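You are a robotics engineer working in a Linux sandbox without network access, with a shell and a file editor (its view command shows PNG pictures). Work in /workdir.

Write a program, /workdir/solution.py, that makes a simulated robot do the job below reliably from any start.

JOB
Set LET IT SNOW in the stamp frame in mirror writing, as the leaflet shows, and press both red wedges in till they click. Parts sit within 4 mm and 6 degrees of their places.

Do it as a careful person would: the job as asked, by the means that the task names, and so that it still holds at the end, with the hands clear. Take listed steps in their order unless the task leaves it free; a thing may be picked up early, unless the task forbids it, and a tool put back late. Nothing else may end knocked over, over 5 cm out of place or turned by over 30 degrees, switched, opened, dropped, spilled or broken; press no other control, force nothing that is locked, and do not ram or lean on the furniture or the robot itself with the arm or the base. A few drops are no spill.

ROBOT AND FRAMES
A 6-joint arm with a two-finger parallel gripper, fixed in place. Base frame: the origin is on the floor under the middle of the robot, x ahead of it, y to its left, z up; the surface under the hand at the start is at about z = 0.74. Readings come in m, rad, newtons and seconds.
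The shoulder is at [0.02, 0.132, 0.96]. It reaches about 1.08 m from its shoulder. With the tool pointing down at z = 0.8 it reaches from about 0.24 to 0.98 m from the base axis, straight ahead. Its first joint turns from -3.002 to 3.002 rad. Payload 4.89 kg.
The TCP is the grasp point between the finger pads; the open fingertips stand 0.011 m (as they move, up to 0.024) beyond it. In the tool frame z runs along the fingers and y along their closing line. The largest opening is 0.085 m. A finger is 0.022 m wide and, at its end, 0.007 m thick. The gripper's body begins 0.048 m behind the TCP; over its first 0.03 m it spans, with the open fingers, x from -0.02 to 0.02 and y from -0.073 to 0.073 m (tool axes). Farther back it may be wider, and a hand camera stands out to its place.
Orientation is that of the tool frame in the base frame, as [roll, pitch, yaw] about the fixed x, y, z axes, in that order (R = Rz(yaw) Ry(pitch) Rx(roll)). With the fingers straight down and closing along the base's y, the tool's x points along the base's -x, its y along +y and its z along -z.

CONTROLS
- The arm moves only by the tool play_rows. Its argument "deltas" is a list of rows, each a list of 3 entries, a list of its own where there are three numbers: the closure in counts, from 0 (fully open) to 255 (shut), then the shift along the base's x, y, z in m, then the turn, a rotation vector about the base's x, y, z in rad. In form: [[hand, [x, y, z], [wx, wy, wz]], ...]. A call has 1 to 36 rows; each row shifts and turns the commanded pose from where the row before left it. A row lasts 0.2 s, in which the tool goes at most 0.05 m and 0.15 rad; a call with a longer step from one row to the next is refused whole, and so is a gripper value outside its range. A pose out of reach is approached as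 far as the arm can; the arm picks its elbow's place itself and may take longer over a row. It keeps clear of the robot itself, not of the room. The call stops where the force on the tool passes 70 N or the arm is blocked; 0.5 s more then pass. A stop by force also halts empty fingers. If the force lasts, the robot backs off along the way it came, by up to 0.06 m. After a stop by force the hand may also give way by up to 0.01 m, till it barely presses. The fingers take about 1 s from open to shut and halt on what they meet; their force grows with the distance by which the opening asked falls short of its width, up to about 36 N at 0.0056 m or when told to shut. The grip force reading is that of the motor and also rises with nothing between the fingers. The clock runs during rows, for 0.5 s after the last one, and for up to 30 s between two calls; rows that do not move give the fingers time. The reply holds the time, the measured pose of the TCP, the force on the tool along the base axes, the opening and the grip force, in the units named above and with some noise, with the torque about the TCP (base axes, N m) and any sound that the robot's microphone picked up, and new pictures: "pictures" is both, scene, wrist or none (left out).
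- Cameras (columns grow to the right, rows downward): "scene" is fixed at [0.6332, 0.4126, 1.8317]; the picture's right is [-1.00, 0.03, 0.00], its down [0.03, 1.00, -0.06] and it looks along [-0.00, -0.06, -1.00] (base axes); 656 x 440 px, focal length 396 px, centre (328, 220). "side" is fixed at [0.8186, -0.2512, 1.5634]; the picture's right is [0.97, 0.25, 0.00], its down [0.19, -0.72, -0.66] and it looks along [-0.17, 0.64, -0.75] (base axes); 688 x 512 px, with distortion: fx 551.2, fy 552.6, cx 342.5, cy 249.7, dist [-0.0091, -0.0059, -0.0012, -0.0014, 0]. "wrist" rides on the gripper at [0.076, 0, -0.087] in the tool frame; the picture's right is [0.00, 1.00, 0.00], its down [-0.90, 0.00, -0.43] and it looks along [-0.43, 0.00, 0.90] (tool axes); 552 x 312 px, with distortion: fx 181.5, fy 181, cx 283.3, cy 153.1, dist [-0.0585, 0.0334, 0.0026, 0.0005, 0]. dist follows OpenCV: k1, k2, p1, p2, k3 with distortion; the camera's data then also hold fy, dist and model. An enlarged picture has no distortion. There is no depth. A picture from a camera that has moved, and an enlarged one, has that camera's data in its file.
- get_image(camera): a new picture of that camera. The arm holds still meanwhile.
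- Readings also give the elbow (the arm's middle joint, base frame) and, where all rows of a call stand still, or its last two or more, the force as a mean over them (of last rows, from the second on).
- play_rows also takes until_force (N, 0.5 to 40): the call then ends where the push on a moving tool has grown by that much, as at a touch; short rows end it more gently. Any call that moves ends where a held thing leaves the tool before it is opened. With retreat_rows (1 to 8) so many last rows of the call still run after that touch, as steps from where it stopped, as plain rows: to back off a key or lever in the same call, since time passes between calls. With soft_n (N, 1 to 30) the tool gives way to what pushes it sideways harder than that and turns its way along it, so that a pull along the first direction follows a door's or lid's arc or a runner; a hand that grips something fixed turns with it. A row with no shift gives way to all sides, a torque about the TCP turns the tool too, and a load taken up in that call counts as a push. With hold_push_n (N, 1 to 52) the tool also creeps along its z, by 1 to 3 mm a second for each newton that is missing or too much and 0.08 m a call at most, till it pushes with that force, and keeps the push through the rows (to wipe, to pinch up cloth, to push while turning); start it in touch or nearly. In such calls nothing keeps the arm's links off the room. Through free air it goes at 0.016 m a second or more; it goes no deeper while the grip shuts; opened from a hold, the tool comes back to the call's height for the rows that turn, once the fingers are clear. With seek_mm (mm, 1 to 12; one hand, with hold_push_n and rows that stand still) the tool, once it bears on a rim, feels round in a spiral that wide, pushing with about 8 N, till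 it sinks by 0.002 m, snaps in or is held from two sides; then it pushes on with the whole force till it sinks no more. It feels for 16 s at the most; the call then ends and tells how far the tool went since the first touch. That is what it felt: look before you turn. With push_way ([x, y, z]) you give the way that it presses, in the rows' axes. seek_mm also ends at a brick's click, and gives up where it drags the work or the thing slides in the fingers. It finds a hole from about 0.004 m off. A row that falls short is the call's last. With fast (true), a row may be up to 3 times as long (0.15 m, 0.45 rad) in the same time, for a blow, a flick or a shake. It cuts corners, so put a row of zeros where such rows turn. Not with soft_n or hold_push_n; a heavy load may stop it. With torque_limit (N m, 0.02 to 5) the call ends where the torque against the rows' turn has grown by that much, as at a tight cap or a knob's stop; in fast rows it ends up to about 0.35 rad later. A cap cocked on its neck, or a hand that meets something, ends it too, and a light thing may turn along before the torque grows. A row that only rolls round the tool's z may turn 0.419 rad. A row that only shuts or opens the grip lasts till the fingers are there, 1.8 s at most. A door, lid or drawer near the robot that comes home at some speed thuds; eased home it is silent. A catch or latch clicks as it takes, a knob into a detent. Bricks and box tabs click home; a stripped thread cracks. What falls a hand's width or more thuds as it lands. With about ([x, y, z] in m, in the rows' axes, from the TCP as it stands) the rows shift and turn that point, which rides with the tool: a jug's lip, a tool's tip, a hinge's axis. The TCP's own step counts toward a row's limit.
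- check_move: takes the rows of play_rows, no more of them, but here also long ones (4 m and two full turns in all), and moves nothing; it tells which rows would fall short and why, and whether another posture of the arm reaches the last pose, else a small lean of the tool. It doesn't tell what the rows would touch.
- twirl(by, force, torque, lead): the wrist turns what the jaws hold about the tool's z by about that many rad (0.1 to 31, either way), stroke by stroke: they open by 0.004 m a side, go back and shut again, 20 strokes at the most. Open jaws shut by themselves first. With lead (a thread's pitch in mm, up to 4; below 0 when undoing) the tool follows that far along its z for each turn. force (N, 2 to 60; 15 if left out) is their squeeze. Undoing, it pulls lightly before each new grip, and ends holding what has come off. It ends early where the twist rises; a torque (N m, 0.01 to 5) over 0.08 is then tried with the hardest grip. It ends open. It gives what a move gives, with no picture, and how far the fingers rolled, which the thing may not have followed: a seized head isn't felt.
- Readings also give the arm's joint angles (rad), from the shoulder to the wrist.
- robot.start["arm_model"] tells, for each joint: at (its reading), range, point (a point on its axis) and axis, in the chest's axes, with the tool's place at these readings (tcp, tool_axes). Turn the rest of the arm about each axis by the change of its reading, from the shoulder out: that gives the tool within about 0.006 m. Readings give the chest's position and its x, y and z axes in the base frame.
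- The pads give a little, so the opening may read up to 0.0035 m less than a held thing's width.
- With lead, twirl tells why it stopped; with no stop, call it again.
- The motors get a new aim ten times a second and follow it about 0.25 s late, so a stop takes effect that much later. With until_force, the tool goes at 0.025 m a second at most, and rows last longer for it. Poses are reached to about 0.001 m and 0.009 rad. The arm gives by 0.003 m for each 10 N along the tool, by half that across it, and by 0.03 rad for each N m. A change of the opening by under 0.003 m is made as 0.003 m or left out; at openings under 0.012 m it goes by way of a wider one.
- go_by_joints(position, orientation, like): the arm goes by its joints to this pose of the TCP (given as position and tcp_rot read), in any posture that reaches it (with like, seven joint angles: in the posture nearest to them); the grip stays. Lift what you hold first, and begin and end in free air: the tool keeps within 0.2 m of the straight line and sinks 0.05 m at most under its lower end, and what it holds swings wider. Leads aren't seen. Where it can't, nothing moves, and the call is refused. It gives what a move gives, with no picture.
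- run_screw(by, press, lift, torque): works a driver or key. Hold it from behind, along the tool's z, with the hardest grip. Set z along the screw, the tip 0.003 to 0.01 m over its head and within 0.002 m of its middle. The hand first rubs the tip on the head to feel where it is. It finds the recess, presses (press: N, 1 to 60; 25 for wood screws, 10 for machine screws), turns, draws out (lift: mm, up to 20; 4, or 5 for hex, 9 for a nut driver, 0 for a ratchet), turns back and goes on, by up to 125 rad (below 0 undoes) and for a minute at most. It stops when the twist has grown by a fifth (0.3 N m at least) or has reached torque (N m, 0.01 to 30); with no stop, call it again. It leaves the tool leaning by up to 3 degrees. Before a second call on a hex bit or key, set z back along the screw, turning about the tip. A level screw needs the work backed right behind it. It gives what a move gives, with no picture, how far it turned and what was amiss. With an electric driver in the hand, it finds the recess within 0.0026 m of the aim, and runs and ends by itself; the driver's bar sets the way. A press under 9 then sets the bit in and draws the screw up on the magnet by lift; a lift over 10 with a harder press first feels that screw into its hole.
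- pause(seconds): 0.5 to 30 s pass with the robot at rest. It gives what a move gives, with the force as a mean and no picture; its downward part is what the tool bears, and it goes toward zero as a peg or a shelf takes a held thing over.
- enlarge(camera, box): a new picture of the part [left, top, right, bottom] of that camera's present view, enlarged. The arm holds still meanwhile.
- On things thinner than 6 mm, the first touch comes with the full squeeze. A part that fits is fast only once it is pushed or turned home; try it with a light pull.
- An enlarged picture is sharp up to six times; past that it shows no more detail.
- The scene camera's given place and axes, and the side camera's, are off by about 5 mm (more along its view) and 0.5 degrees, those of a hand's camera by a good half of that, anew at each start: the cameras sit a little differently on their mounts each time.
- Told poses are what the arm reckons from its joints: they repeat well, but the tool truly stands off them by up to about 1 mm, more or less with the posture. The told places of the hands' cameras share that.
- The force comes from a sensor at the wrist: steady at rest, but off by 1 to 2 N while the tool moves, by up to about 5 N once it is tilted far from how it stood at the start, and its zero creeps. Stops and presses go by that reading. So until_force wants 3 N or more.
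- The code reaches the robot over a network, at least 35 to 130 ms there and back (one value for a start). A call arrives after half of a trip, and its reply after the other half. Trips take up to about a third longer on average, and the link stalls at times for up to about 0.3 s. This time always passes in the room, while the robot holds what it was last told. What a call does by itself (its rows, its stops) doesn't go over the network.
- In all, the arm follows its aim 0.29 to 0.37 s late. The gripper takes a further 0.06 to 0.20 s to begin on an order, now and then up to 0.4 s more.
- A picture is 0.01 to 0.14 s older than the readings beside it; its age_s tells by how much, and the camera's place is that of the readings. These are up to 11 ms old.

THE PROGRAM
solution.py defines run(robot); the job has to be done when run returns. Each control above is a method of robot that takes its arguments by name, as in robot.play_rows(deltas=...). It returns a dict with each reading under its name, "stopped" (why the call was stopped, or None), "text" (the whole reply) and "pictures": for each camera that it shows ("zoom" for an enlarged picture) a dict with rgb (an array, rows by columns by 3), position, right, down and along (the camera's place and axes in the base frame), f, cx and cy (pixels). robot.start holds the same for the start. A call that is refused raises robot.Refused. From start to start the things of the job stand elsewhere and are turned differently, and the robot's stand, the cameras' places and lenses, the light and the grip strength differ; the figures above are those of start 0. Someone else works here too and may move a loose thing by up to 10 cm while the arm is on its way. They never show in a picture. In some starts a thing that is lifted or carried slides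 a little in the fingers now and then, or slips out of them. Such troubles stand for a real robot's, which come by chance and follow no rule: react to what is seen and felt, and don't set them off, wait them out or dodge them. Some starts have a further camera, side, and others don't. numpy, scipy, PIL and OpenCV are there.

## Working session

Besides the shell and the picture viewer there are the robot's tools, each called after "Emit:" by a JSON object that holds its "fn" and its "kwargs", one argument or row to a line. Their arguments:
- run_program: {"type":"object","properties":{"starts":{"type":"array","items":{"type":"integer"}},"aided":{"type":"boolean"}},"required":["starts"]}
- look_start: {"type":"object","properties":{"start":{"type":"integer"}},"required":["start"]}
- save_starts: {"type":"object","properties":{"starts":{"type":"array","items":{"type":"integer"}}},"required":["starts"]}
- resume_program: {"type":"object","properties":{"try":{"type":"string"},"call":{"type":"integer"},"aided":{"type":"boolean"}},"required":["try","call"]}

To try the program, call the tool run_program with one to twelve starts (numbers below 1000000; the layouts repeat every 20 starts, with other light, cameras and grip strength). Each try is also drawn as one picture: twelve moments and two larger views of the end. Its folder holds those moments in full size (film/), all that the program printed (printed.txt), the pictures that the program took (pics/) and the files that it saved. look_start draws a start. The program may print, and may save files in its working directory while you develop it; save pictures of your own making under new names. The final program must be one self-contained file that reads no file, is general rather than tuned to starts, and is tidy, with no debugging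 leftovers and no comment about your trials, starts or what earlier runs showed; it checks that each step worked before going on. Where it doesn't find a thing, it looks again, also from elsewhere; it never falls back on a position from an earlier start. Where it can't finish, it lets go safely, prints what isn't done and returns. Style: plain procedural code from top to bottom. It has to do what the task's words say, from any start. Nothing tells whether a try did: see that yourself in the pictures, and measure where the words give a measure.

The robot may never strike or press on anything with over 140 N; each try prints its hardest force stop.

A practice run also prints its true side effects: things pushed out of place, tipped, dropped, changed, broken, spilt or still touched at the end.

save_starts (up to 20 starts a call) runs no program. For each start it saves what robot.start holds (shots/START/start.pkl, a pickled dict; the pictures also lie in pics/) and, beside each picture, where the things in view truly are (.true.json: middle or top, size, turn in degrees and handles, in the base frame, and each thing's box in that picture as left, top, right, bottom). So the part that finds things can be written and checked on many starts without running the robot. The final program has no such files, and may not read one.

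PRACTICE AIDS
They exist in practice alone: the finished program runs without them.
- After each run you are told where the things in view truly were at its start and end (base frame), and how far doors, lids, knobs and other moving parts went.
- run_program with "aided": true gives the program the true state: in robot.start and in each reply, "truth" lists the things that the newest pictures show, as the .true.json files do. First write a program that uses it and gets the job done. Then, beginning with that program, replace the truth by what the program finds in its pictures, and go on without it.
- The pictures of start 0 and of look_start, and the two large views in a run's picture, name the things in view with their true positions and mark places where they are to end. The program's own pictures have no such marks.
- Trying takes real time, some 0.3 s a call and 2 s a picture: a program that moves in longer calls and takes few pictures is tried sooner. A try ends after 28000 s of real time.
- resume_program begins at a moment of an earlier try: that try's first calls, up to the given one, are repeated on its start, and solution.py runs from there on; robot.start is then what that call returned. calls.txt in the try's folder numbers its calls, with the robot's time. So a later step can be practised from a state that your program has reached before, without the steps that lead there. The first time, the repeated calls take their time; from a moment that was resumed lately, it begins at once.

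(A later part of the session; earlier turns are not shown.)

Emit:
{"fn": "run_program", "kwargs": {
  "starts": [128,129,130,131,132,133,134,135,136,137,138,139]
}}

```text
start 128: the program ran to its end; ended at 711 s after 459 calls; force stops 0; side effects: none; picture: runs/050_start128/film.png
truly, at the start (base frame, m): stamp frame middle [0.489, 0.409, 0.749], turned -25.0 degrees; letter l stamp middle [0.339, 0.613, 0.759], turned -41.0 degrees; letter e stamp middle [0.807, 0.207, 0.759], turned 49.0 degrees; letter t stamp middle [0.307, 0.704, 0.759], turned 95.0 degrees; blank spacer middle [0.72, 0.245, 0.757], turned 85.0 degrees; letter i stamp middle [0.805, 0.268, 0.759], turned -10.0 degrees; letter t stamp middle [0.248, 0.657, 0.759], turned -7.0 degrees; snowflake stamp middle [0.427, 0.601, 0.759], turned -43.0 degrees; letter s stamp middle [0.749, 0.174, 0.759], turned -42.0 degrees; letter n stamp middle [0.486, 0.652, 0.759], turned -6.0 degrees; letter o stamp middle [0.664, 0.311, 0.759], turned 78.0 degrees; letter w stamp middle [0.365, 0.655, 0.759], turned -158.0 degrees; snowflake stamp middle [0.653, 0.252, 0.759], turned -44.0 degrees; spacing bar middle [0.413, 0.715, 0.752], turned -47.0 degrees; spacing bar middle [0.807, 0.321, 0.752], turned -40.0 degrees; locking wedge middle [0.546, 0.61, 0.748], turned -133.0 degrees
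truly, at the end (base frame, m): stamp frame middle [0.489, 0.409, 0.749], turned -25.0 degrees; letter l stamp middle [0.562, 0.422, 0.76], turned -25.0 degrees; letter e stamp middle [0.54, 0.432, 0.76], turned -25.0 degrees; letter t stamp middle [0.518, 0.442, 0.76], turned -25.0 degrees; blank spacer middle [0.496, 0.452, 0.758], turned -25.0 degrees; letter i stamp middle [0.474, 0.462, 0.76], turned -25.0 degrees; letter t stamp middle [0.452, 0.472, 0.76], turned -25.0 degrees; snowflake stamp middle [0.542, 0.378, 0.76], turned -25.0 degrees; letter s stamp middle [0.52, 0.388, 0.76], turned -25.0 degrees; letter n stamp middle [0.498, 0.398, 0.76], turned -25.0 degrees; letter o stamp middle [0.477, 0.408, 0.76], turned -25.0 degrees; letter w stamp middle [0.455, 0.418, 0.76], turned -25.0 degrees; snowflake stamp middle [0.432, 0.429, 0.76], turned -25.0 degrees; spacing bar middle [0.496, 0.425, 0.754], turned 155.0 degrees; spacing bar middle [0.476, 0.382, 0.754], turned -25.0 degrees; locking wedge middle [0.436, 0.38, 0.758], turned -24.0 degrees
LET IT SNOW is set and both wedges have clicked.

start 129: the program ran to its end; ended at 910 s after 570 calls; force stops 0; side effects: none; picture: runs/050_start129/film.png
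truly, at the start (base frame, m): stamp frame middle [0.646, 0.357, 0.749], turned -46.0 degrees; letter l stamp middle [0.442, 0.446, 0.759], turned -25.0 degrees; letter e stamp middle [0.862, 0.04, 0.759], turned 72.0 degrees; letter t stamp middle [0.354, 0.551, 0.759], turned -168.0 degrees; blank spacer middle [0.851, 0.133, 0.757], turned 39.0 degrees; letter i stamp middle [0.776, 0.138, 0.759], turned -102.0 degrees; letter t stamp middle [0.396, 0.395, 0.759], turned 71.0 degrees; snowflake stamp middle [0.327, 0.497, 0.759], turned 56.0 degrees; letter s stamp middle [0.746, 0.034, 0.759], turned 130.0 degrees; letter n stamp middle [0.468, 0.398, 0.759], turned -154.0 degrees; letter o stamp middle [0.708, 0.226, 0.754], turned -30.0 degrees; letter w stamp middle [0.474, 0.511, 0.759], turned -128.0 degrees; snowflake stamp middle [0.691, 0.096, 0.759], turned 60.0 degrees; spacing bar middle [0.496, 0.566, 0.752], turned -58.0 degrees; spacing bar middle [0.89, 0.151, 0.752], turned -50.0 degrees; locking wedge middle [0.554, 0.492, 0.757], turned 46.0 degrees
truly, at the end (base frame, m): stamp frame middle [0.646, 0.357, 0.749], turned -46.0 degrees; letter l stamp middle [0.719, 0.341, 0.76], turned -46.0 degrees; letter e stamp middle [0.702, 0.359, 0.76], turned -46.0 degrees; letter t stamp middle [0.635, 0.43, 0.76], turned -46.0 degrees; blank spacer middle [0.669, 0.393, 0.758], turned -46.0 degrees; letter i stamp middle [0.653, 0.411, 0.76], turned 134.0 degrees; letter t stamp middle [0.686, 0.376, 0.76], turned -46.0 degrees; snowflake stamp middle [0.6, 0.396, 0.76], turned -46.0 degrees; letter s stamp middle [0.668, 0.326, 0.76], turned 134.0 degrees; letter n stamp middle [0.651, 0.343, 0.76], turned 134.0 degrees; letter o stamp middle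 [0.635, 0.36, 0.76], turned -46.0 degrees; letter w stamp middle [0.618, 0.378, 0.76], turned -46.0 degrees; snowflake stamp middle [0.684, 0.308, 0.76], turned 134.0 degrees; spacing bar middle [0.66, 0.369, 0.754], turned 134.0 degrees; spacing bar middle [0.625, 0.336, 0.754], turned 134.0 degrees; locking wedge middle [0.636, 0.297, 0.758], turned -47.0 degrees
Setback: the bar did not come to lie between the fingers.
Setback: the bar slipped out of the fingers.
LET IT SNOW is set and both wedges have clicked.

start 130: the program ran to its end; ended at 856 s after 536 calls; force stops 0; side effects: none; picture: runs/050_start130/film.png
truly, at the start (base frame, m): stamp frame middle [0.654, 0.419, 0.749], turned -41.0 degrees; letter l stamp middle [0.464, 0.564, 0.759], turned 74.0 degrees; letter e stamp middle [0.908, 0.207, 0.759], turned -174.0 degrees; letter t stamp middle [0.4, 0.644, 0.759], turned 110.0 degrees; blank spacer middle [0.793, 0.296, 0.757], turned 38.0 degrees; letter i stamp middle [0.949, 0.281, 0.759], turned -120.0 degrees; letter t stamp middle [0.349, 0.617, 0.759], turned 84.0 degrees; snowflake stamp middle [0.589, 0.64, 0.759], turned 132.0 degrees; letter s stamp middle [0.86, 0.112, 0.759], turned -71.0 degrees; letter n stamp middle [0.472, 0.492, 0.759], turned -138.0 degrees; letter o stamp middle [0.723, 0.312, 0.754], turned -52.0 degrees; letter w stamp middle [0.409, 0.522, 0.759], turned 37.0 degrees; snowflake stamp middle [0.881, 0.253, 0.759], turned -15.0 degrees; spacing bar middle [0.505, 0.723, 0.752], turned 131.0 degrees; spacing bar middle [0.855, 0.289, 0.752], turned -129.0 degrees; locking wedge middle [0.44, 0.618, 0.753], turned -126.0 degrees
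truly, at the end (base frame, m): stamp frame middle [0.654, 0.419, 0.749], turned -41.0 degrees; letter l stamp middle [0.728, 0.411, 0.76], turned -41.0 degrees; letter e stamp middle [0.71, 0.427, 0.76], turned -41.0 degrees; letter t stamp middle [0.692, 0.442, 0.76], turned -41.0 degrees; blank spacer middle [0.674, 0.458, 0.758], turned -41.0 degrees; letter i stamp middle [0.655, 0.474, 0.76], turned 139.0 degrees; letter t stamp middle [0.637, 0.49, 0.76], turned -41.0 degrees; snowflake stamp middle [0.696, 0.375, 0.76], turned 139.0 degrees; letter s stamp middle [0.678, 0.39, 0.76], turned -41.0 degrees; letter n stamp middle [0.66, 0.406, 0.76], turned 139.0 degrees; letter o stamp middle [0.642, 0.422, 0.76], turned -41.0 degrees; letter w stamp middle [0.624, 0.438, 0.76], turned -41.0 degrees; snowflake stamp middle [0.605, 0.454, 0.76], turned -41.0 degrees; spacing bar middle [0.666, 0.433, 0.754], turned 139.0 degrees; spacing bar middle [0.634, 0.397, 0.754], turned 139.0 degrees; locking wedge middle [0.595, 0.406, 0.758], turned 139.0 degrees
Setback: the bar slipped out of the fingers.
LET IT SNOW is set and both wedges have clicked.

start 131: the program ran to its end; ended at 730 s after 449 calls; force stops 0; side effects: none; picture: runs/050_start131/film.png
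truly, at the start (base frame, m): stamp frame middle [0.597, -0.217, 0.749], turned -92.0 degrees; letter l stamp middle [0.528, 0.047, 0.759], turned 1.0 degrees; letter e stamp middle [0.618, -0.573, 0.759], turned -33.0 degrees; letter t stamp middle [0.672, -0.081, 0.754], turned 87.0 degrees; blank spacer middle [0.506, -0.478, 0.757], turned -11.0 degrees; letter i stamp middle [0.647, -0.451, 0.759], turned 100.0 degrees; letter t stamp middle [0.577, 0.061, 0.759], turned -153.0 degrees; snowflake stamp middle [0.646, -0.01, 0.759], turned 4.0 degrees; letter s stamp middle [0.594, -0.442, 0.759], turned 105.0 degrees; letter n stamp middle [0.517, 0.147, 0.759], turned 49.0 degrees; letter o stamp middle [0.676, -0.336, 0.754], turned -135.0 degrees; letter w stamp middle [0.535, 0.004, 0.759], turned -91.0 degrees; snowflake stamp middle [0.576, -0.394, 0.759], turned 56.0 degrees; spacing bar middle [0.693, 0.085, 0.752], turned -90.0 degrees; spacing bar middle [0.699, -0.503, 0.752], turned -90.0 degrees; locking wedge middle [0.7, -0.021, 0.753], turned -141.0 degrees
truly, at the end (base frame, m): stamp frame middle [0.597, -0.217, 0.749], turned -92.0 degrees; letter l stamp middle [0.637, -0.28, 0.76], turned -92.0 degrees; letter e stamp middle [0.638, -0.256, 0.76], turned -92.0 degrees; letter t stamp middle [0.639, -0.232, 0.76], turned -92.0 degrees; blank spacer middle [0.64, -0.208, 0.758], turned -92.0 degrees; letter i stamp middle [0.64, -0.183, 0.76], turned 88.0 degrees; letter t stamp middle [0.641, -0.158, 0.76], turned -92.0 degrees; snowflake stamp middle [0.593, -0.157, 0.76], turned -92.0 degrees; letter s stamp middle [0.59, -0.254, 0.76], turned 88.0 degrees; letter n stamp middle [0.591, -0.23, 0.76], turned -92.0 degrees; letter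 o stamp middle [0.592, -0.206, 0.76], turned 88.0 degrees; letter w stamp middle [0.592, -0.182, 0.76], turned -92.0 degrees; snowflake stamp middle [0.589, -0.278, 0.76], turned 88.0 degrees; spacing bar middle [0.615, -0.217, 0.754], turned -92.0 degrees; spacing bar middle [0.567, -0.216, 0.754], turned -92.0 degrees; locking wedge middle [0.547, -0.251, 0.758], turned 88.0 degrees
LET IT SNOW is set and both wedges have clicked.

start 132: the program ran to its end; ended at 745 s after 466 calls; force stops 0; side effects: none; picture: runs/050_start132/film.png
truly, at the start (base frame, m): stamp frame middle [0.635, 0.316, 0.749], turned 83.0 degrees; letter l stamp middle [0.468, 0.673, 0.759], turned -37.0 degrees; letter e stamp middle [0.92, 0.148, 0.759], turned -84.0 degrees; letter t stamp middle [0.442, 0.629, 0.759], turned 140.0 degrees; blank spacer middle [0.805, 0.117, 0.757], turned -47.0 degrees; letter i stamp middle [0.846, 0.017, 0.759], turned 111.0 degrees; letter t stamp middle [0.417, 0.567, 0.759], turned -153.0 degrees; snowflake stamp middle [0.554, 0.52, 0.759], turned -112.0 degrees; letter s stamp middle [0.809, 0.062, 0.759], turned 174.0 degrees; letter n stamp middle [0.509, 0.422, 0.759], turned 71.0 degrees; letter o stamp middle [0.833, 0.217, 0.759], turned -131.0 degrees; letter w stamp middle [0.442, 0.466, 0.759], turned 14.0 degrees; snowflake stamp middle [0.877, 0.183, 0.759], turned -163.0 degrees; spacing bar middle [0.554, 0.587, 0.752], turned 141.0 degrees; spacing bar middle [0.933, 0.199, 0.752], turned -49.0 degrees; locking wedge middle [0.343, 0.519, 0.753], turned -52.0 degrees
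truly, at the end (base frame, m): stamp frame middle [0.635, 0.316, 0.749], turned 83.0 degrees; letter l stamp middle [0.601, 0.382, 0.76], turned 83.0 degrees; letter e stamp middle [0.598, 0.358, 0.76], turned 83.0 degrees; letter t stamp middle [0.586, 0.261, 0.76], turned 83.0 degrees; blank spacer middle [0.592, 0.31, 0.758], turned 83.0 degrees; letter i stamp middle [0.589, 0.286, 0.76], turned -97.0 degrees; letter t stamp middle [0.595, 0.334, 0.76], turned 83.0 degrees; snowflake stamp middle [0.649, 0.376, 0.76], turned -97.0 degrees; letter s stamp middle [0.646, 0.352, 0.76], turned -97.0 degrees; letter n stamp middle [0.643, 0.328, 0.76], turned 83.0 degrees; letter o stamp middle [0.64, 0.304, 0.76], turned -97.0 degrees; letter w stamp middle [0.637, 0.28, 0.76], turned 83.0 degrees; snowflake stamp middle [0.634, 0.255, 0.76], turned -97.0 degrees; spacing bar middle [0.617, 0.317, 0.754], turned -97.0 degrees; spacing bar middle [0.665, 0.312, 0.754], turned 83.0 degrees; locking wedge middle [0.679, 0.274, 0.758], turned -97.0 degrees
LET IT SNOW is set and both wedges have clicked.

start 133: the program ran to its end; ended at 726 s after 495 calls; force stops 0; side effects: none; picture: runs/050_start133/film.png
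truly, at the start (base frame, m): stamp frame middle [0.615, -0.21, 0.749], turned -91.0 degrees; letter l stamp middle [0.539, 0.045, 0.759], turned 157.0 degrees; letter e stamp middle [0.657, -0.413, 0.759], turned 166.0 degrees; letter t stamp middle [0.605, 0.009, 0.759], turned -59.0 degrees; blank spacer middle [0.63, -0.589, 0.757], turned -88.0 degrees; letter i stamp middle [0.624, -0.521, 0.759], turned -8.0 degrees; letter t stamp middle [0.532, 0.119, 0.759], turned 34.0 degrees; snowflake stamp middle [0.609, 0.134, 0.759], turned 164.0 degrees; letter s stamp middle [0.528, -0.558, 0.759], turned 45.0 degrees; letter n stamp middle [0.597, -0.042, 0.759], turned 170.0 degrees; letter o stamp middle [0.511, -0.394, 0.759], turned -56.0 degrees; letter w stamp middle [0.626, 0.063, 0.759], turned 43.0 degrees; snowflake stamp middle [0.581, -0.34, 0.754], turned 11.0 degrees; spacing bar middle [0.7, 0.072, 0.752], turned -82.0 degrees; spacing bar middle [0.706, -0.509, 0.752], turned -88.0 degrees; locking wedge middle [0.68, 0.0, 0.753], turned 97.0 degrees
truly, at the end (base frame, m): stamp frame middle [0.615, -0.21, 0.749], turned -91.0 degrees; letter l stamp middle [0.655, -0.272, 0.76], turned -91.0 degrees; letter e stamp middle [0.656, -0.248, 0.76], turned -91.0 degrees; letter t stamp middle [0.656, -0.224, 0.76], turned -91.0 degrees; blank spacer middle [0.657, -0.2, 0.758], turned -91.0 degrees; letter i stamp middle [0.657, -0.176, 0.76], turned -91.0 degrees; letter t stamp middle [0.658, -0.151, 0.76], turned -91.0 degrees; snowflake stamp middle [0.61, -0.15, 0.76], turned 89.0 degrees; letter s stamp middle [0.608, -0.247, 0.76], turned 89.0 degrees; letter n stamp middle [0.608, -0.223, 0.76], turned 89.0 degrees; letter o stamp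 middle [0.609, -0.199, 0.76], turned -91.0 degrees; letter w stamp middle [0.609, -0.175, 0.76], turned -91.0 degrees; snowflake stamp middle [0.607, -0.271, 0.76], turned 89.0 degrees; spacing bar middle [0.633, -0.21, 0.754], turned -91.0 degrees; spacing bar middle [0.585, -0.209, 0.754], turned -91.0 degrees; locking wedge middle [0.565, -0.245, 0.758], turned -92.0 degrees
Setback: the W is not where it was seen.
LET IT SNOW is set and both wedges have clicked.

start 134: the program ran to its end; ended at 688 s after 452 calls; force stops 0; side effects: none; picture: runs/050_start134/film.png
truly, at the start (base frame, m): stamp frame middle [0.464, 0.389, 0.749], turned 48.0 degrees; letter l stamp middle [0.291, 0.495, 0.759], turned -14.0 degrees; letter e stamp middle [0.685, 0.112, 0.759], turned -16.0 degrees; letter t stamp middle [0.264, 0.68, 0.759], turned -130.0 degrees; blank spacer middle [0.547, 0.291, 0.752], turned -157.0 degrees; letter i stamp middle [0.648, 0.393, 0.754], turned -133.0 degrees; letter t stamp middle [0.21, 0.551, 0.759], turned -93.0 degrees; snowflake stamp middle [0.375, 0.584, 0.759], turned -29.0 degrees; letter s stamp middle [0.665, 0.206, 0.759], turned 72.0 degrees; letter n stamp middle [0.331, 0.554, 0.759], turned 19.0 degrees; letter o stamp middle [0.638, 0.311, 0.759], turned 65.0 degrees; letter w stamp middle [0.323, 0.652, 0.759], turned -103.0 degrees; snowflake stamp middle [0.721, 0.368, 0.759], turned 45.0 degrees; spacing bar middle [0.334, 0.692, 0.752], turned -33.0 degrees; spacing bar middle [0.781, 0.194, 0.752], turned 44.0 degrees; locking wedge middle [0.256, 0.639, 0.753], turned -46.0 degrees
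truly, at the end (base frame, m): stamp frame middle [0.464, 0.389, 0.749], turned 48.0 degrees; letter l stamp middle [0.473, 0.463, 0.76], turned 48.0 degrees; letter e stamp middle [0.457, 0.445, 0.76], turned 48.0 degrees; letter t stamp middle [0.392, 0.372, 0.76], turned 48.0 degrees; blank spacer middle [0.425, 0.409, 0.758], turned -132.0 degrees; letter i stamp middle [0.409, 0.391, 0.76], turned -132.0 degrees; letter t stamp middle [0.441, 0.427, 0.76], turned 48.0 degrees; snowflake stamp middle [0.509, 0.431, 0.76], turned -132.0 degrees; letter s stamp middle [0.493, 0.413, 0.76], turned 48.0 degrees; letter n stamp middle [0.477, 0.395, 0.76], turned 48.0 degrees; letter o stamp middle [0.461, 0.377, 0.76], turned 48.0 degrees; letter w stamp middle [0.445, 0.359, 0.76], turned 48.0 degrees; snowflake stamp middle [0.428, 0.34, 0.76], turned 48.0 degrees; spacing bar middle [0.45, 0.401, 0.754], turned -132.0 degrees; spacing bar middle [0.486, 0.369, 0.754], turned 48.0 degrees; locking wedge middle [0.476, 0.33, 0.758], turned -132.0 degrees
LET IT SNOW is set and both wedges have clicked.

start 135: the program ran to its end; ended at 699 s after 452 calls; force stops 0; side effects: none; picture: runs/050_start135/film.png
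truly, at the start (base frame, m): stamp frame middle [0.723, 0.401, 0.749], turned 149.0 degrees; letter l stamp middle [0.474, 0.544, 0.759], turned 28.0 degrees; letter e stamp middle [0.865, 0.078, 0.759], turned 142.0 degrees; letter t stamp middle [0.511, 0.613, 0.759], turned 176.0 degrees; blank spacer middle [0.962, 0.123, 0.757], turned 37.0 degrees; letter i stamp middle [0.872, 0.297, 0.759], turned -131.0 degrees; letter t stamp middle [0.44, 0.574, 0.759], turned -35.0 degrees; snowflake stamp middle [0.55, 0.571, 0.759], turned 49.0 degrees; letter s stamp middle [0.889, 0.13, 0.759], turned 143.0 degrees; letter n stamp middle [0.594, 0.523, 0.759], turned 88.0 degrees; letter o stamp middle [0.841, 0.251, 0.759], turned -41.0 degrees; letter w stamp middle [0.524, 0.379, 0.754], turned 90.0 degrees; snowflake stamp middle [0.753, 0.172, 0.759], turned 171.0 degrees; spacing bar middle [0.542, 0.65, 0.752], turned -33.0 degrees; spacing bar middle [0.955, 0.235, 0.752], turned -45.0 degrees; locking wedge middle [0.455, 0.483, 0.753], turned 101.0 degrees
truly, at the end (base frame, m): stamp frame middle [0.723, 0.401, 0.749], turned 149.0 degrees; letter l stamp middle [0.649, 0.397, 0.76], turned 149.0 degrees; letter e stamp middle [0.669, 0.385, 0.76], turned 149.0 degrees; letter t stamp middle [0.69, 0.372, 0.76], turned 149.0 degrees; blank spacer middle [0.71, 0.36, 0.758], turned -31.0 degrees; letter i stamp middle [0.731, 0.347, 0.76], turned 149.0 degrees; letter t stamp middle [0.752, 0.334, 0.76], turned 149.0 degrees; snowflake stamp middle [0.777, 0.376, 0.76], turned -31.0 degrees; letter s stamp middle [0.694, 0.426, 0.76], turned 149.0 degrees; letter n stamp middle [0.715, 0.413, 0.76], turned -31.0 degrees; letter o stamp middle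 [0.735, 0.401, 0.76], turned -31.0 degrees; letter w stamp middle [0.756, 0.388, 0.76], turned 149.0 degrees; snowflake stamp middle [0.674, 0.438, 0.76], turned 149.0 degrees; spacing bar middle [0.738, 0.427, 0.754], turned -31.0 degrees; spacing bar middle [0.713, 0.386, 0.754], turned -31.0 degrees; locking wedge middle [0.779, 0.424, 0.758], turned 149.0 degrees
LET IT SNOW is set and both wedges have clicked.

start 136: the program ran to its end; ended at 712 s after 443 calls; force stops 0; side effects: none; picture: runs/050_start136/film.png
truly, at the start (base frame, m): stamp frame middle [0.696, 0.544, 0.749], turned 156.0 degrees; letter l stamp middle [0.415, 0.592, 0.759], turned -34.0 degrees; letter e stamp middle [0.826, 0.331, 0.759], turned 142.0 degrees; letter t stamp middle [0.525, 0.682, 0.759], turned -152.0 degrees; blank spacer middle [0.88, 0.209, 0.757], turned -171.0 degrees; letter i stamp middle [0.873, 0.295, 0.759], turned -88.0 degrees; letter t stamp middle [0.362, 0.704, 0.759], turned 156.0 degrees; snowflake stamp middle [0.489, 0.591, 0.759], turned 72.0 degrees; letter s stamp middle [0.855, 0.166, 0.759], turned 47.0 degrees; letter n stamp middle [0.452, 0.549, 0.759], turned -150.0 degrees; letter o stamp middle [0.783, 0.358, 0.759], turned 105.0 degrees; letter w stamp middle [0.4, 0.673, 0.759], turned 4.0 degrees; snowflake stamp middle [0.734, 0.395, 0.754], turned 136.0 degrees; spacing bar middle [0.523, 0.748, 0.752], turned -45.0 degrees; spacing bar middle [0.921, 0.351, 0.752], turned -45.0 degrees; locking wedge middle [0.457, 0.735, 0.753], turned -7.0 degrees
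truly, at the end (base frame, m): stamp frame middle [0.696, 0.544, 0.749], turned 156.0 degrees; letter l stamp middle [0.623, 0.531, 0.76], turned 156.0 degrees; letter e stamp middle [0.645, 0.521, 0.76], turned 156.0 degrees; letter t stamp middle [0.667, 0.511, 0.76], turned 156.0 degrees; blank spacer middle [0.689, 0.502, 0.758], turned 156.0 degrees; letter i stamp middle [0.711, 0.492, 0.76], turned 156.0 degrees; letter t stamp middle [0.733, 0.482, 0.76], turned 156.0 degrees; snowflake stamp middle [0.753, 0.525, 0.76], turned -24.0 degrees; letter s stamp middle [0.664, 0.565, 0.76], turned -24.0 degrees; letter n stamp middle [0.686, 0.555, 0.76], turned 156.0 degrees; letter o stamp middle [0.708, 0.545, 0.76], turned -24.0 degrees; letter w stamp middle [0.73, 0.536, 0.76], turned 156.0 degrees; snowflake stamp middle [0.642, 0.575, 0.76], turned 156.0 degrees; spacing bar middle [0.707, 0.572, 0.754], turned 156.0 degrees; spacing bar middle [0.688, 0.528, 0.754], turned -24.0 degrees; locking wedge middle [0.683, 0.604, 0.758], turned 156.0 degrees
LET IT SNOW is set and both wedges have clicked.

start 137: the program ran to its end; ended at 741 s after 462 calls; force stops 0; side effects: none; picture: runs/050_start137/film.png
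truly, at the start (base frame, m): stamp frame middle [0.571, 0.415, 0.749], turned -45.0 degrees; letter l stamp middle [0.361, 0.523, 0.759], turned 31.0 degrees; letter e stamp middle [0.874, 0.206, 0.759], turned -159.0 degrees; letter t stamp middle [0.444, 0.567, 0.759], turned -80.0 degrees; blank spacer middle [0.783, 0.122, 0.757], turned -112.0 degrees; letter i stamp middle [0.766, 0.239, 0.759], turned 52.0 degrees; letter t stamp middle [0.298, 0.639, 0.759], turned -72.0 degrees; snowflake stamp middle [0.428, 0.641, 0.759], turned 89.0 degrees; letter s stamp middle [0.805, 0.183, 0.759], turned 1.0 degrees; letter n stamp middle [0.444, 0.495, 0.759], turned -48.0 degrees; letter o stamp middle [0.834, 0.243, 0.759], turned -74.0 degrees; letter w stamp middle [0.374, 0.589, 0.759], turned 32.0 degrees; snowflake stamp middle [0.684, 0.285, 0.759], turned -6.0 degrees; spacing bar middle [0.453, 0.677, 0.752], turned -45.0 degrees; spacing bar middle [0.851, 0.301, 0.752], turned -40.0 degrees; locking wedge middle [0.512, 0.558, 0.753], turned 49.0 degrees
truly, at the end (base frame, m): stamp frame middle [0.571, 0.415, 0.749], turned -45.0 degrees; letter l stamp middle [0.644, 0.402, 0.76], turned -45.0 degrees; letter e stamp middle [0.627, 0.418, 0.76], turned -45.0 degrees; letter t stamp middle [0.609, 0.436, 0.76], turned -45.0 degrees; blank spacer middle [0.591, 0.453, 0.758], turned 135.0 degrees; letter i stamp middle [0.574, 0.47, 0.76], turned -45.0 degrees; letter t stamp middle [0.557, 0.487, 0.76], turned -45.0 degrees; snowflake stamp middle [0.524, 0.452, 0.76], turned -45.0 degrees; letter s stamp middle [0.593, 0.384, 0.76], turned -45.0 degrees; letter n stamp middle [0.576, 0.401, 0.76], turned -45.0 degrees; letter o stamp middle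 [0.559, 0.418, 0.76], turned -45.0 degrees; letter w stamp middle [0.541, 0.435, 0.76], turned -45.0 degrees; snowflake stamp middle [0.61, 0.367, 0.76], turned -45.0 degrees; spacing bar middle [0.583, 0.428, 0.754], turned 135.0 degrees; spacing bar middle [0.55, 0.393, 0.754], turned -45.0 degrees; locking wedge middle [0.562, 0.355, 0.758], turned 135.0 degrees
LET IT SNOW is set and both wedges have clicked.

start 138: the program ran to its end; ended at 700 s after 467 calls; force stops 0; side effects: none; picture: runs/050_start138/film.png
truly, at the start (base frame, m): stamp frame middle [0.671, 0.417, 0.749], turned -137.0 degrees; letter l stamp middle [0.531, 0.583, 0.759], turned 0.0 degrees; letter e stamp middle [0.83, 0.076, 0.759], turned -109.0 degrees; letter t stamp middle [0.436, 0.717, 0.759], turned -131.0 degrees; blank spacer middle [0.803, 0.129, 0.757], turned -79.0 degrees; letter i stamp middle [0.841, 0.182, 0.759], turned 54.0 degrees; letter t stamp middle [0.426, 0.578, 0.759], turned 175.0 degrees; snowflake stamp middle [0.587, 0.53, 0.754], turned 157.0 degrees; letter s stamp middle [0.877, 0.138, 0.759], turned 52.0 degrees; letter n stamp middle [0.466, 0.499, 0.759], turned 59.0 degrees; letter o stamp middle [0.788, 0.276, 0.759], turned -38.0 degrees; letter w stamp middle [0.372, 0.632, 0.759], turned 162.0 degrees; snowflake stamp middle [0.696, 0.194, 0.759], turned 135.0 degrees; spacing bar middle [0.505, 0.652, 0.752], turned 66.0 degrees; spacing bar middle [0.903, 0.264, 0.752], turned -42.0 degrees; locking wedge middle [0.552, 0.479, 0.748], turned 64.0 degrees
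truly, at the end (base frame, m): stamp frame middle [0.671, 0.417, 0.749], turned -137.0 degrees; letter l stamp middle [0.655, 0.345, 0.76], turned -137.0 degrees; letter e stamp middle [0.673, 0.361, 0.76], turned -137.0 degrees; letter t stamp middle [0.744, 0.428, 0.76], turned -137.0 degrees; blank spacer middle [0.708, 0.394, 0.758], turned 43.0 degrees; letter i stamp middle [0.725, 0.411, 0.76], turned 43.0 degrees; letter t stamp middle [0.69, 0.377, 0.76], turned -137.0 degrees; snowflake stamp middle [0.622, 0.38, 0.76], turned -137.0 degrees; letter s stamp middle [0.64, 0.396, 0.76], turned 43.0 degrees; letter n stamp middle [0.657, 0.412, 0.76], turned 43.0 degrees; letter o stamp middle [0.675, 0.429, 0.76], turned 43.0 degrees; letter w stamp middle [0.692, 0.445, 0.76], turned -137.0 degrees; snowflake stamp middle [0.711, 0.463, 0.76], turned -137.0 degrees; spacing bar middle [0.65, 0.439, 0.754], turned 43.0 degrees; spacing bar middle [0.683, 0.404, 0.754], turned 43.0 degrees; locking wedge middle [0.611, 0.428, 0.758], turned -137.0 degrees
LET IT SNOW is set and both wedges have clicked.

start 139: the program ran to its end; ended at 755 s after 493 calls; force stops 0; side effects: none; picture: runs/050_start139/film.png
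truly, at the start (base frame, m): stamp frame middle [0.676, 0.357, 0.749], turned -28.0 degrees; letter l stamp middle [0.445, 0.517, 0.759], turned 81.0 degrees; letter e stamp middle [0.92, 0.097, 0.759], turned -41.0 degrees; letter t stamp middle [0.448, 0.585, 0.759], turned 99.0 degrees; blank spacer middle [0.84, 0.106, 0.757], turned -104.0 degrees; letter i stamp middle [0.869, 0.147, 0.759], turned -43.0 degrees; letter t stamp middle [0.383, 0.536, 0.759], turned -47.0 degrees; snowflake stamp middle [0.555, 0.467, 0.759], turned -80.0 degrees; letter s stamp middle [0.863, 0.038, 0.759], turned -46.0 degrees; letter n stamp middle [0.487, 0.436, 0.759], turned -46.0 degrees; letter o stamp middle [0.852, 0.197, 0.759], turned -179.0 degrees; letter w stamp middle [0.525, 0.54, 0.759], turned 119.0 degrees; snowflake stamp middle [0.811, 0.163, 0.759], turned 100.0 degrees; spacing bar middle [0.523, 0.609, 0.752], turned -44.0 degrees; spacing bar middle [0.931, 0.182, 0.752], turned -44.0 degrees; locking wedge middle [0.508, 0.496, 0.753], turned -64.0 degrees
truly, at the end (base frame, m): stamp frame middle [0.676, 0.358, 0.749], turned -28.0 degrees; letter l stamp middle [0.75, 0.366, 0.76], turned -28.0 degrees; letter e stamp middle [0.729, 0.377, 0.76], turned -28.0 degrees; letter t stamp middle [0.707, 0.389, 0.76], turned -28.0 degrees; blank spacer middle [0.686, 0.4, 0.758], turned 152.0 degrees; letter i stamp middle [0.665, 0.411, 0.76], turned -28.0 degrees; letter t stamp middle [0.643, 0.423, 0.76], turned -28.0 degrees; snowflake stamp middle [0.728, 0.324, 0.76], turned -28.0 degrees; letter s stamp middle [0.706, 0.335, 0.76], turned -28.0 degrees; letter n stamp middle [0.685, 0.346, 0.76], turned -28.0 degrees; letter o stamp middle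 [0.664, 0.357, 0.76], turned 152.0 degrees; letter w stamp middle [0.643, 0.368, 0.76], turned -28.0 degrees; snowflake stamp middle [0.62, 0.38, 0.76], turned 152.0 degrees; spacing bar middle [0.685, 0.373, 0.754], turned -28.0 degrees; spacing bar middle [0.662, 0.331, 0.754], turned -28.0 degrees; locking wedge middle [0.685, 0.298, 0.758], turned 152.0 degrees
Setback: the L did not come to lie between the fingers.
LET IT SNOW is set and both wedges have clicked.
```

```bash
cd /workdir && python3 - <<'E'
import numpy as np,cv2,glob
D={128:"489 409 -25;562 422 -25;540 432 -25;518 442 -25;496 452 -25;474 462 -25;452 472 -25;542 378 -25;520 388 -25;498 398 -25;477 408 -25;455 418 -25;432 429 -25;496 425 155;476 382 -25;436 380 -24",
129:"646 357 -46;719 341 -46;702 359 -46;635 430 -46;669 393 -46;653 411 134;686 376 -46;600 396 -46;668 326 134;651 343 134;635 360 -46;618 378 -46;684 308 134;660 369 134;625 336 134;636 297 -47",
130:"654 419 -41;728 411 -41;710 427 -41;692 442 -41;674 458 -41;655 474 139;637 490 -41;696 375 139;678 390 -41;660 406 139;642 422 -41;624 438 -41;605 454 -41;666 433 139;634 397 139;595 406 139",
131:"597 -217 -92;637 -280 -92;638 -256 -92;639 -232 -92;640 -208 -92;640 -183 88;641 -158 -92;593 -157 -92;590 -254 88;591 -230 -92;592 -206 88;592 -182 -92;589 -278 88;615 -217 -92;567 -216 -92;547 -251 88",
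132:"635 316 83;601 382 83;598 358 83;586 261 83;592 310 83;589 286 -97;595 334 83;649 376 -97;646 352 -97;643 328 83;640 304 -97;637 280 83;634 255 -97;617 317 -97;665 312 83;679 274 -97",
133:"615 -210 -91;655 -272 -91;656 -248 -91;656 -224 -91;657 -200 -91;657 -176 -91;658 -151 -91;610 -150 89;608 -247 89;608 -223 89;609 -199 -91;609 -175 -91;607 -271 89;633 -210 -91;585 -209 -91;565 -245 -92",
134:"464 389 48;473 463 48;457 445 48;392 372 48;425 409 -132;409 391 -132;441 427 48;509 431 -132;493 413 48;477 395 48;461 377 48;445 359 48;428 340 48;450 401 -132;486 369 48;476 330 -132",
135:"723 401 149;649 397 149;669 385 149;690 372 149;710 360 -31;731 347 149;752 334 149;777 376 -31;694 426 149;715 413 -31;735 401 -31;756 388 149;674 438 149;738 427 -31;713 386 -31;779 424 149",
136:"696 544 156;623 531 156;645 521 156;667 511 156;689 502 156;711 492 156;733 482 156;753 525 -24;664 565 -24;686 555 156;708 545 -24;730 536 156;642 575 156;707 572 156;688 528 -24;683 604 156",
137:"571 415 -45;644 402 -45;627 418 -45;609 436 -45;591 453 135;574 470 -45;557 487 -45;524 452 -45;593 384 -45;576 401 -45;559 418 -45;541 435 -45;610 367 -45;583 428 135;550 393 -45;562 355 135",
138:"671 417 -137;655 345 -137;673 361 -137;744 428 -137;708 394 43;725 411 43;690 377 -137;622 380 -137;640 396 43;657 412 43;675 429 43;692 445 -137;711 463 -137;650 439 43;683 404 43;611 428 -137",
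139:"676 358 -28;750 366 -28;729 377 -28;707 389 -28;686 400 152;665 411 -28;643 423 -28;728 324 -28;706 335 -28;685 346 -28;664 357 152;643 368 -28;620 380 152;685 373 -28;662 331 -28;685 298 152"}
T=[(12,42),(-60,42)];S=[(60,-6),(-60,-6)];B=[(0,18),(0,-30)]
P=[[(60,42)],[(36,42)],T,[(-12,42)],[(-36,42)],T,S,[(36,-6)],[(12,-6)],[(-12,-6)],[(-36,-6)],S,B,B,[(36,-48),(-36,-48)]]
for s,t in D.items():
    a=np.array([r.split() for r in t.split(';')],float); y=np.radians(a[0,2]); R=np.array([[np.cos(y),-np.sin(y)],[np.sin(y),np.cos(y)]])
    l=(a[1:,:2]-a[0,:2])@R; d=[np.linalg.norm(np.array(p)-q,axis=1).min() for p,q in zip(P,l)]
    per=np.array([360 if k in(0,1,2,5,10) else 180 for k in range(15)]); e=np.abs((a[1:,2]-a[0,2]+per/2)%per-per/2)
    print(s,"worst %.1f mm, %.0f deg"%(max(d),e.max()))
E
ls runs/050_start129/film; ls runs/050_start129/pics | tail -3; grep -c snap runs/050*/calls.txt | tr '\n' ' '; tail -4 runs/050_start129/calls.txt | cut -c1-200
```

```text
128 worst 1.5 mm, 1 deg
129 worst 2.3 mm, 1 deg
130 worst 1.6 mm, 0 deg
131 worst 1.6 mm, 0 deg
132 worst 1.4 mm, 0 deg
133 worst 1.6 mm, 1 deg
134 worst 1.5 mm, 0 deg
135 worst 2.1 mm, 0 deg
136 worst 2.0 mm, 0 deg
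137 worst 1.6 mm, 0 deg
138 worst 1.7 mm, 0 deg
139 worst 2.3 mm, 0 deg
00_0s.png
01_31s.png
02_73s.png
03_113s.png
04_165s.png
05_239s.png
06_330s.png
07_424s.png
08_587s.png
09_666s.png
10_787s.png
11_910s.png
618_zoom.png
619_zoom.json
619_zoom.png
runs/050_start128/calls.txt:0 runs/050_start129/calls.txt:0 runs/050_start130/calls.txt:0 runs/050_start131/calls.txt:0 runs/050_start132/calls.txt:0 runs/050_start133/calls.txt:0 runs/050_start134/calls.txt:0 runs/050_start135/calls.txt:0 runs/050_start136/calls.txt:0 runs/050_start137/calls.txt:0 runs/050_start138/calls.txt:0 runs/050_start139/calls.txt:0 567 905.9 s enlarge
568 906.0 s enlarge
569 906.2 s enlarge
570 909.5 s play_rows
```

View /workdir/runs/050_start129/film.png

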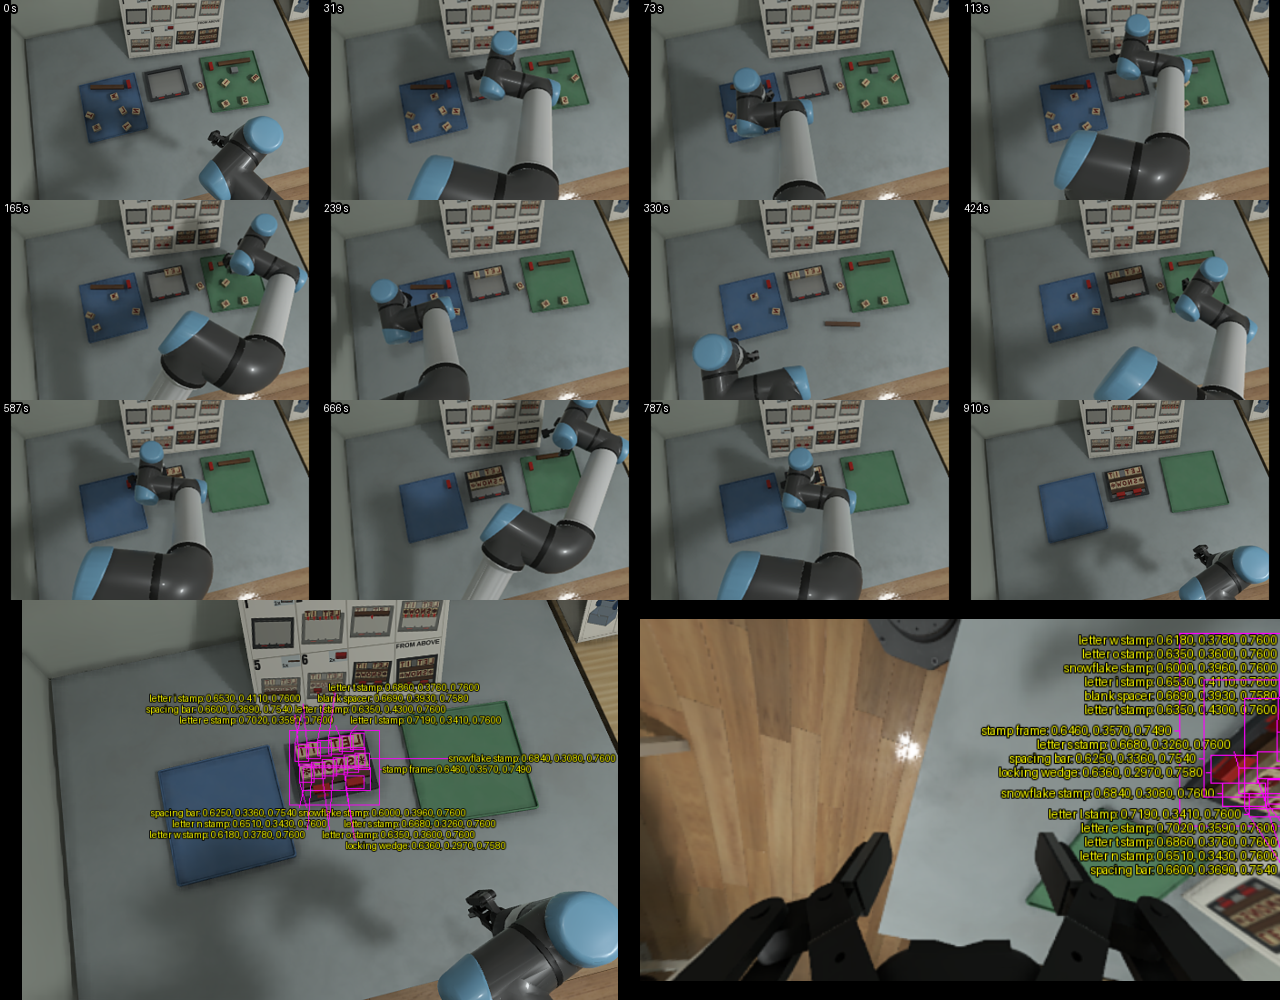

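```bash
cd /workdir && python3 - <<'E'
import cv2,glob,numpy as np
ims=[]
for s in range(128,140):
    f=sorted(glob.glob(f'runs/050_start{s}/pics/*_zoom.png'),key=lambda p:int(p.split('/')[-1].split('_')[0]))[-17]
    im=cv2.imread(f); h,w=im.shape[:2]; c=im[:,max(0,w//2-int(h*0.6)):w//2+int(h*0.6)]
    o=cv2.resize(c,(320,266),interpolation=cv2.INTER_AREA); cv2.putText(o,str(s),(3,14),0,0.5,(0,255,255),1); ims.append(o)
cv2.imwrite('pics/final_ends.png',np.vstack([np.hstack(ims[k:k+4]) for k in (0,4,8)]))
E
md5sum solution.py; cmp solution.py runs/050_start139/solution.py && echo same
```

```text
bc56f3c125e599285bfe4ed5a4d97c1b  solution.py
same
```

View /workdir/pics/final_ends.png

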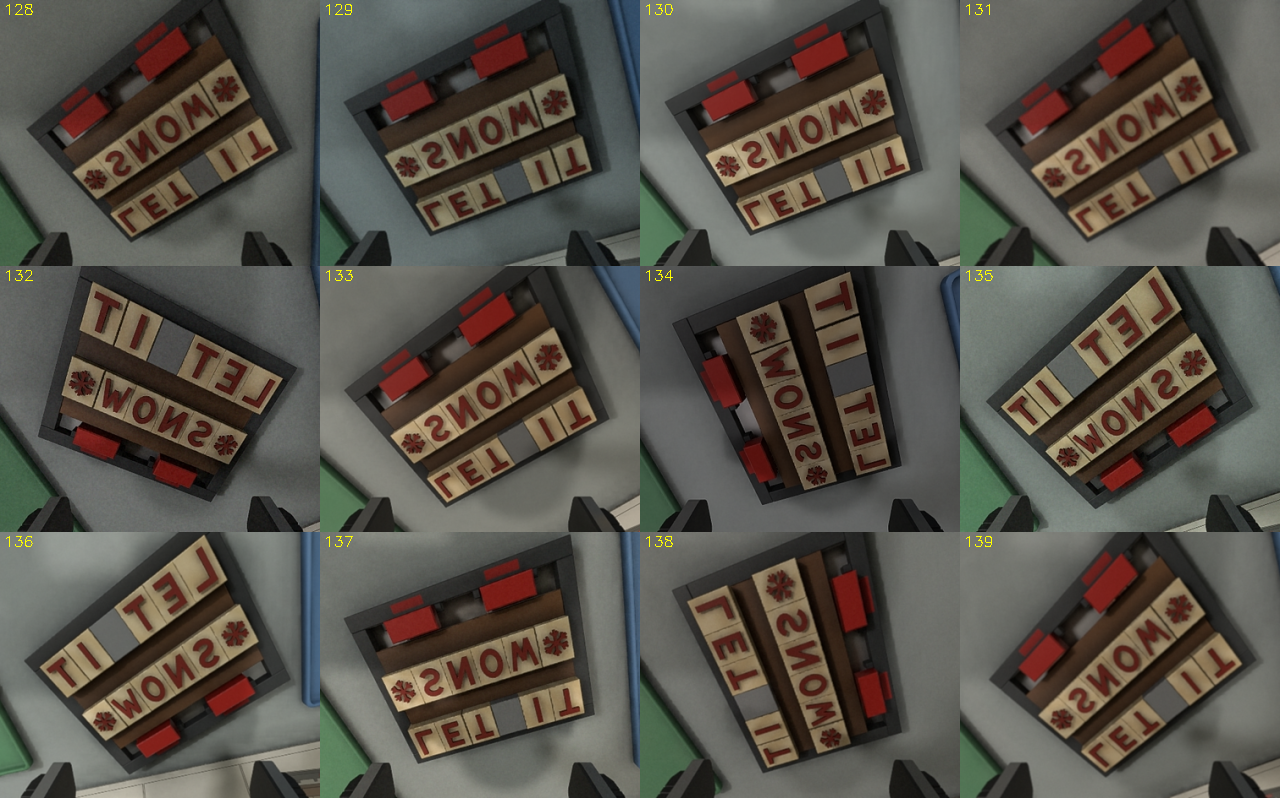

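View /workdir/runs/050_start130/film.png

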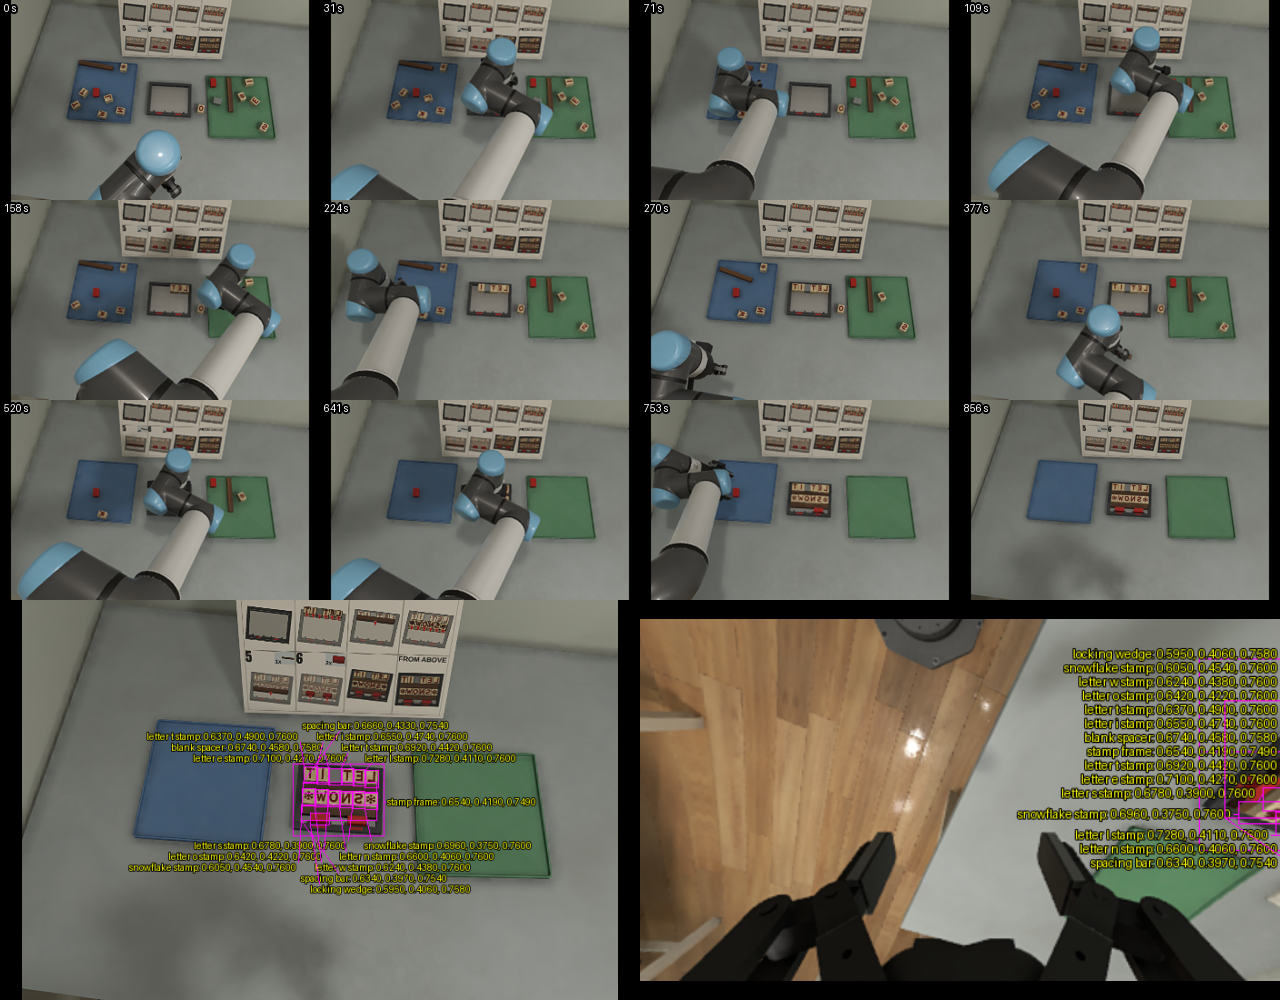

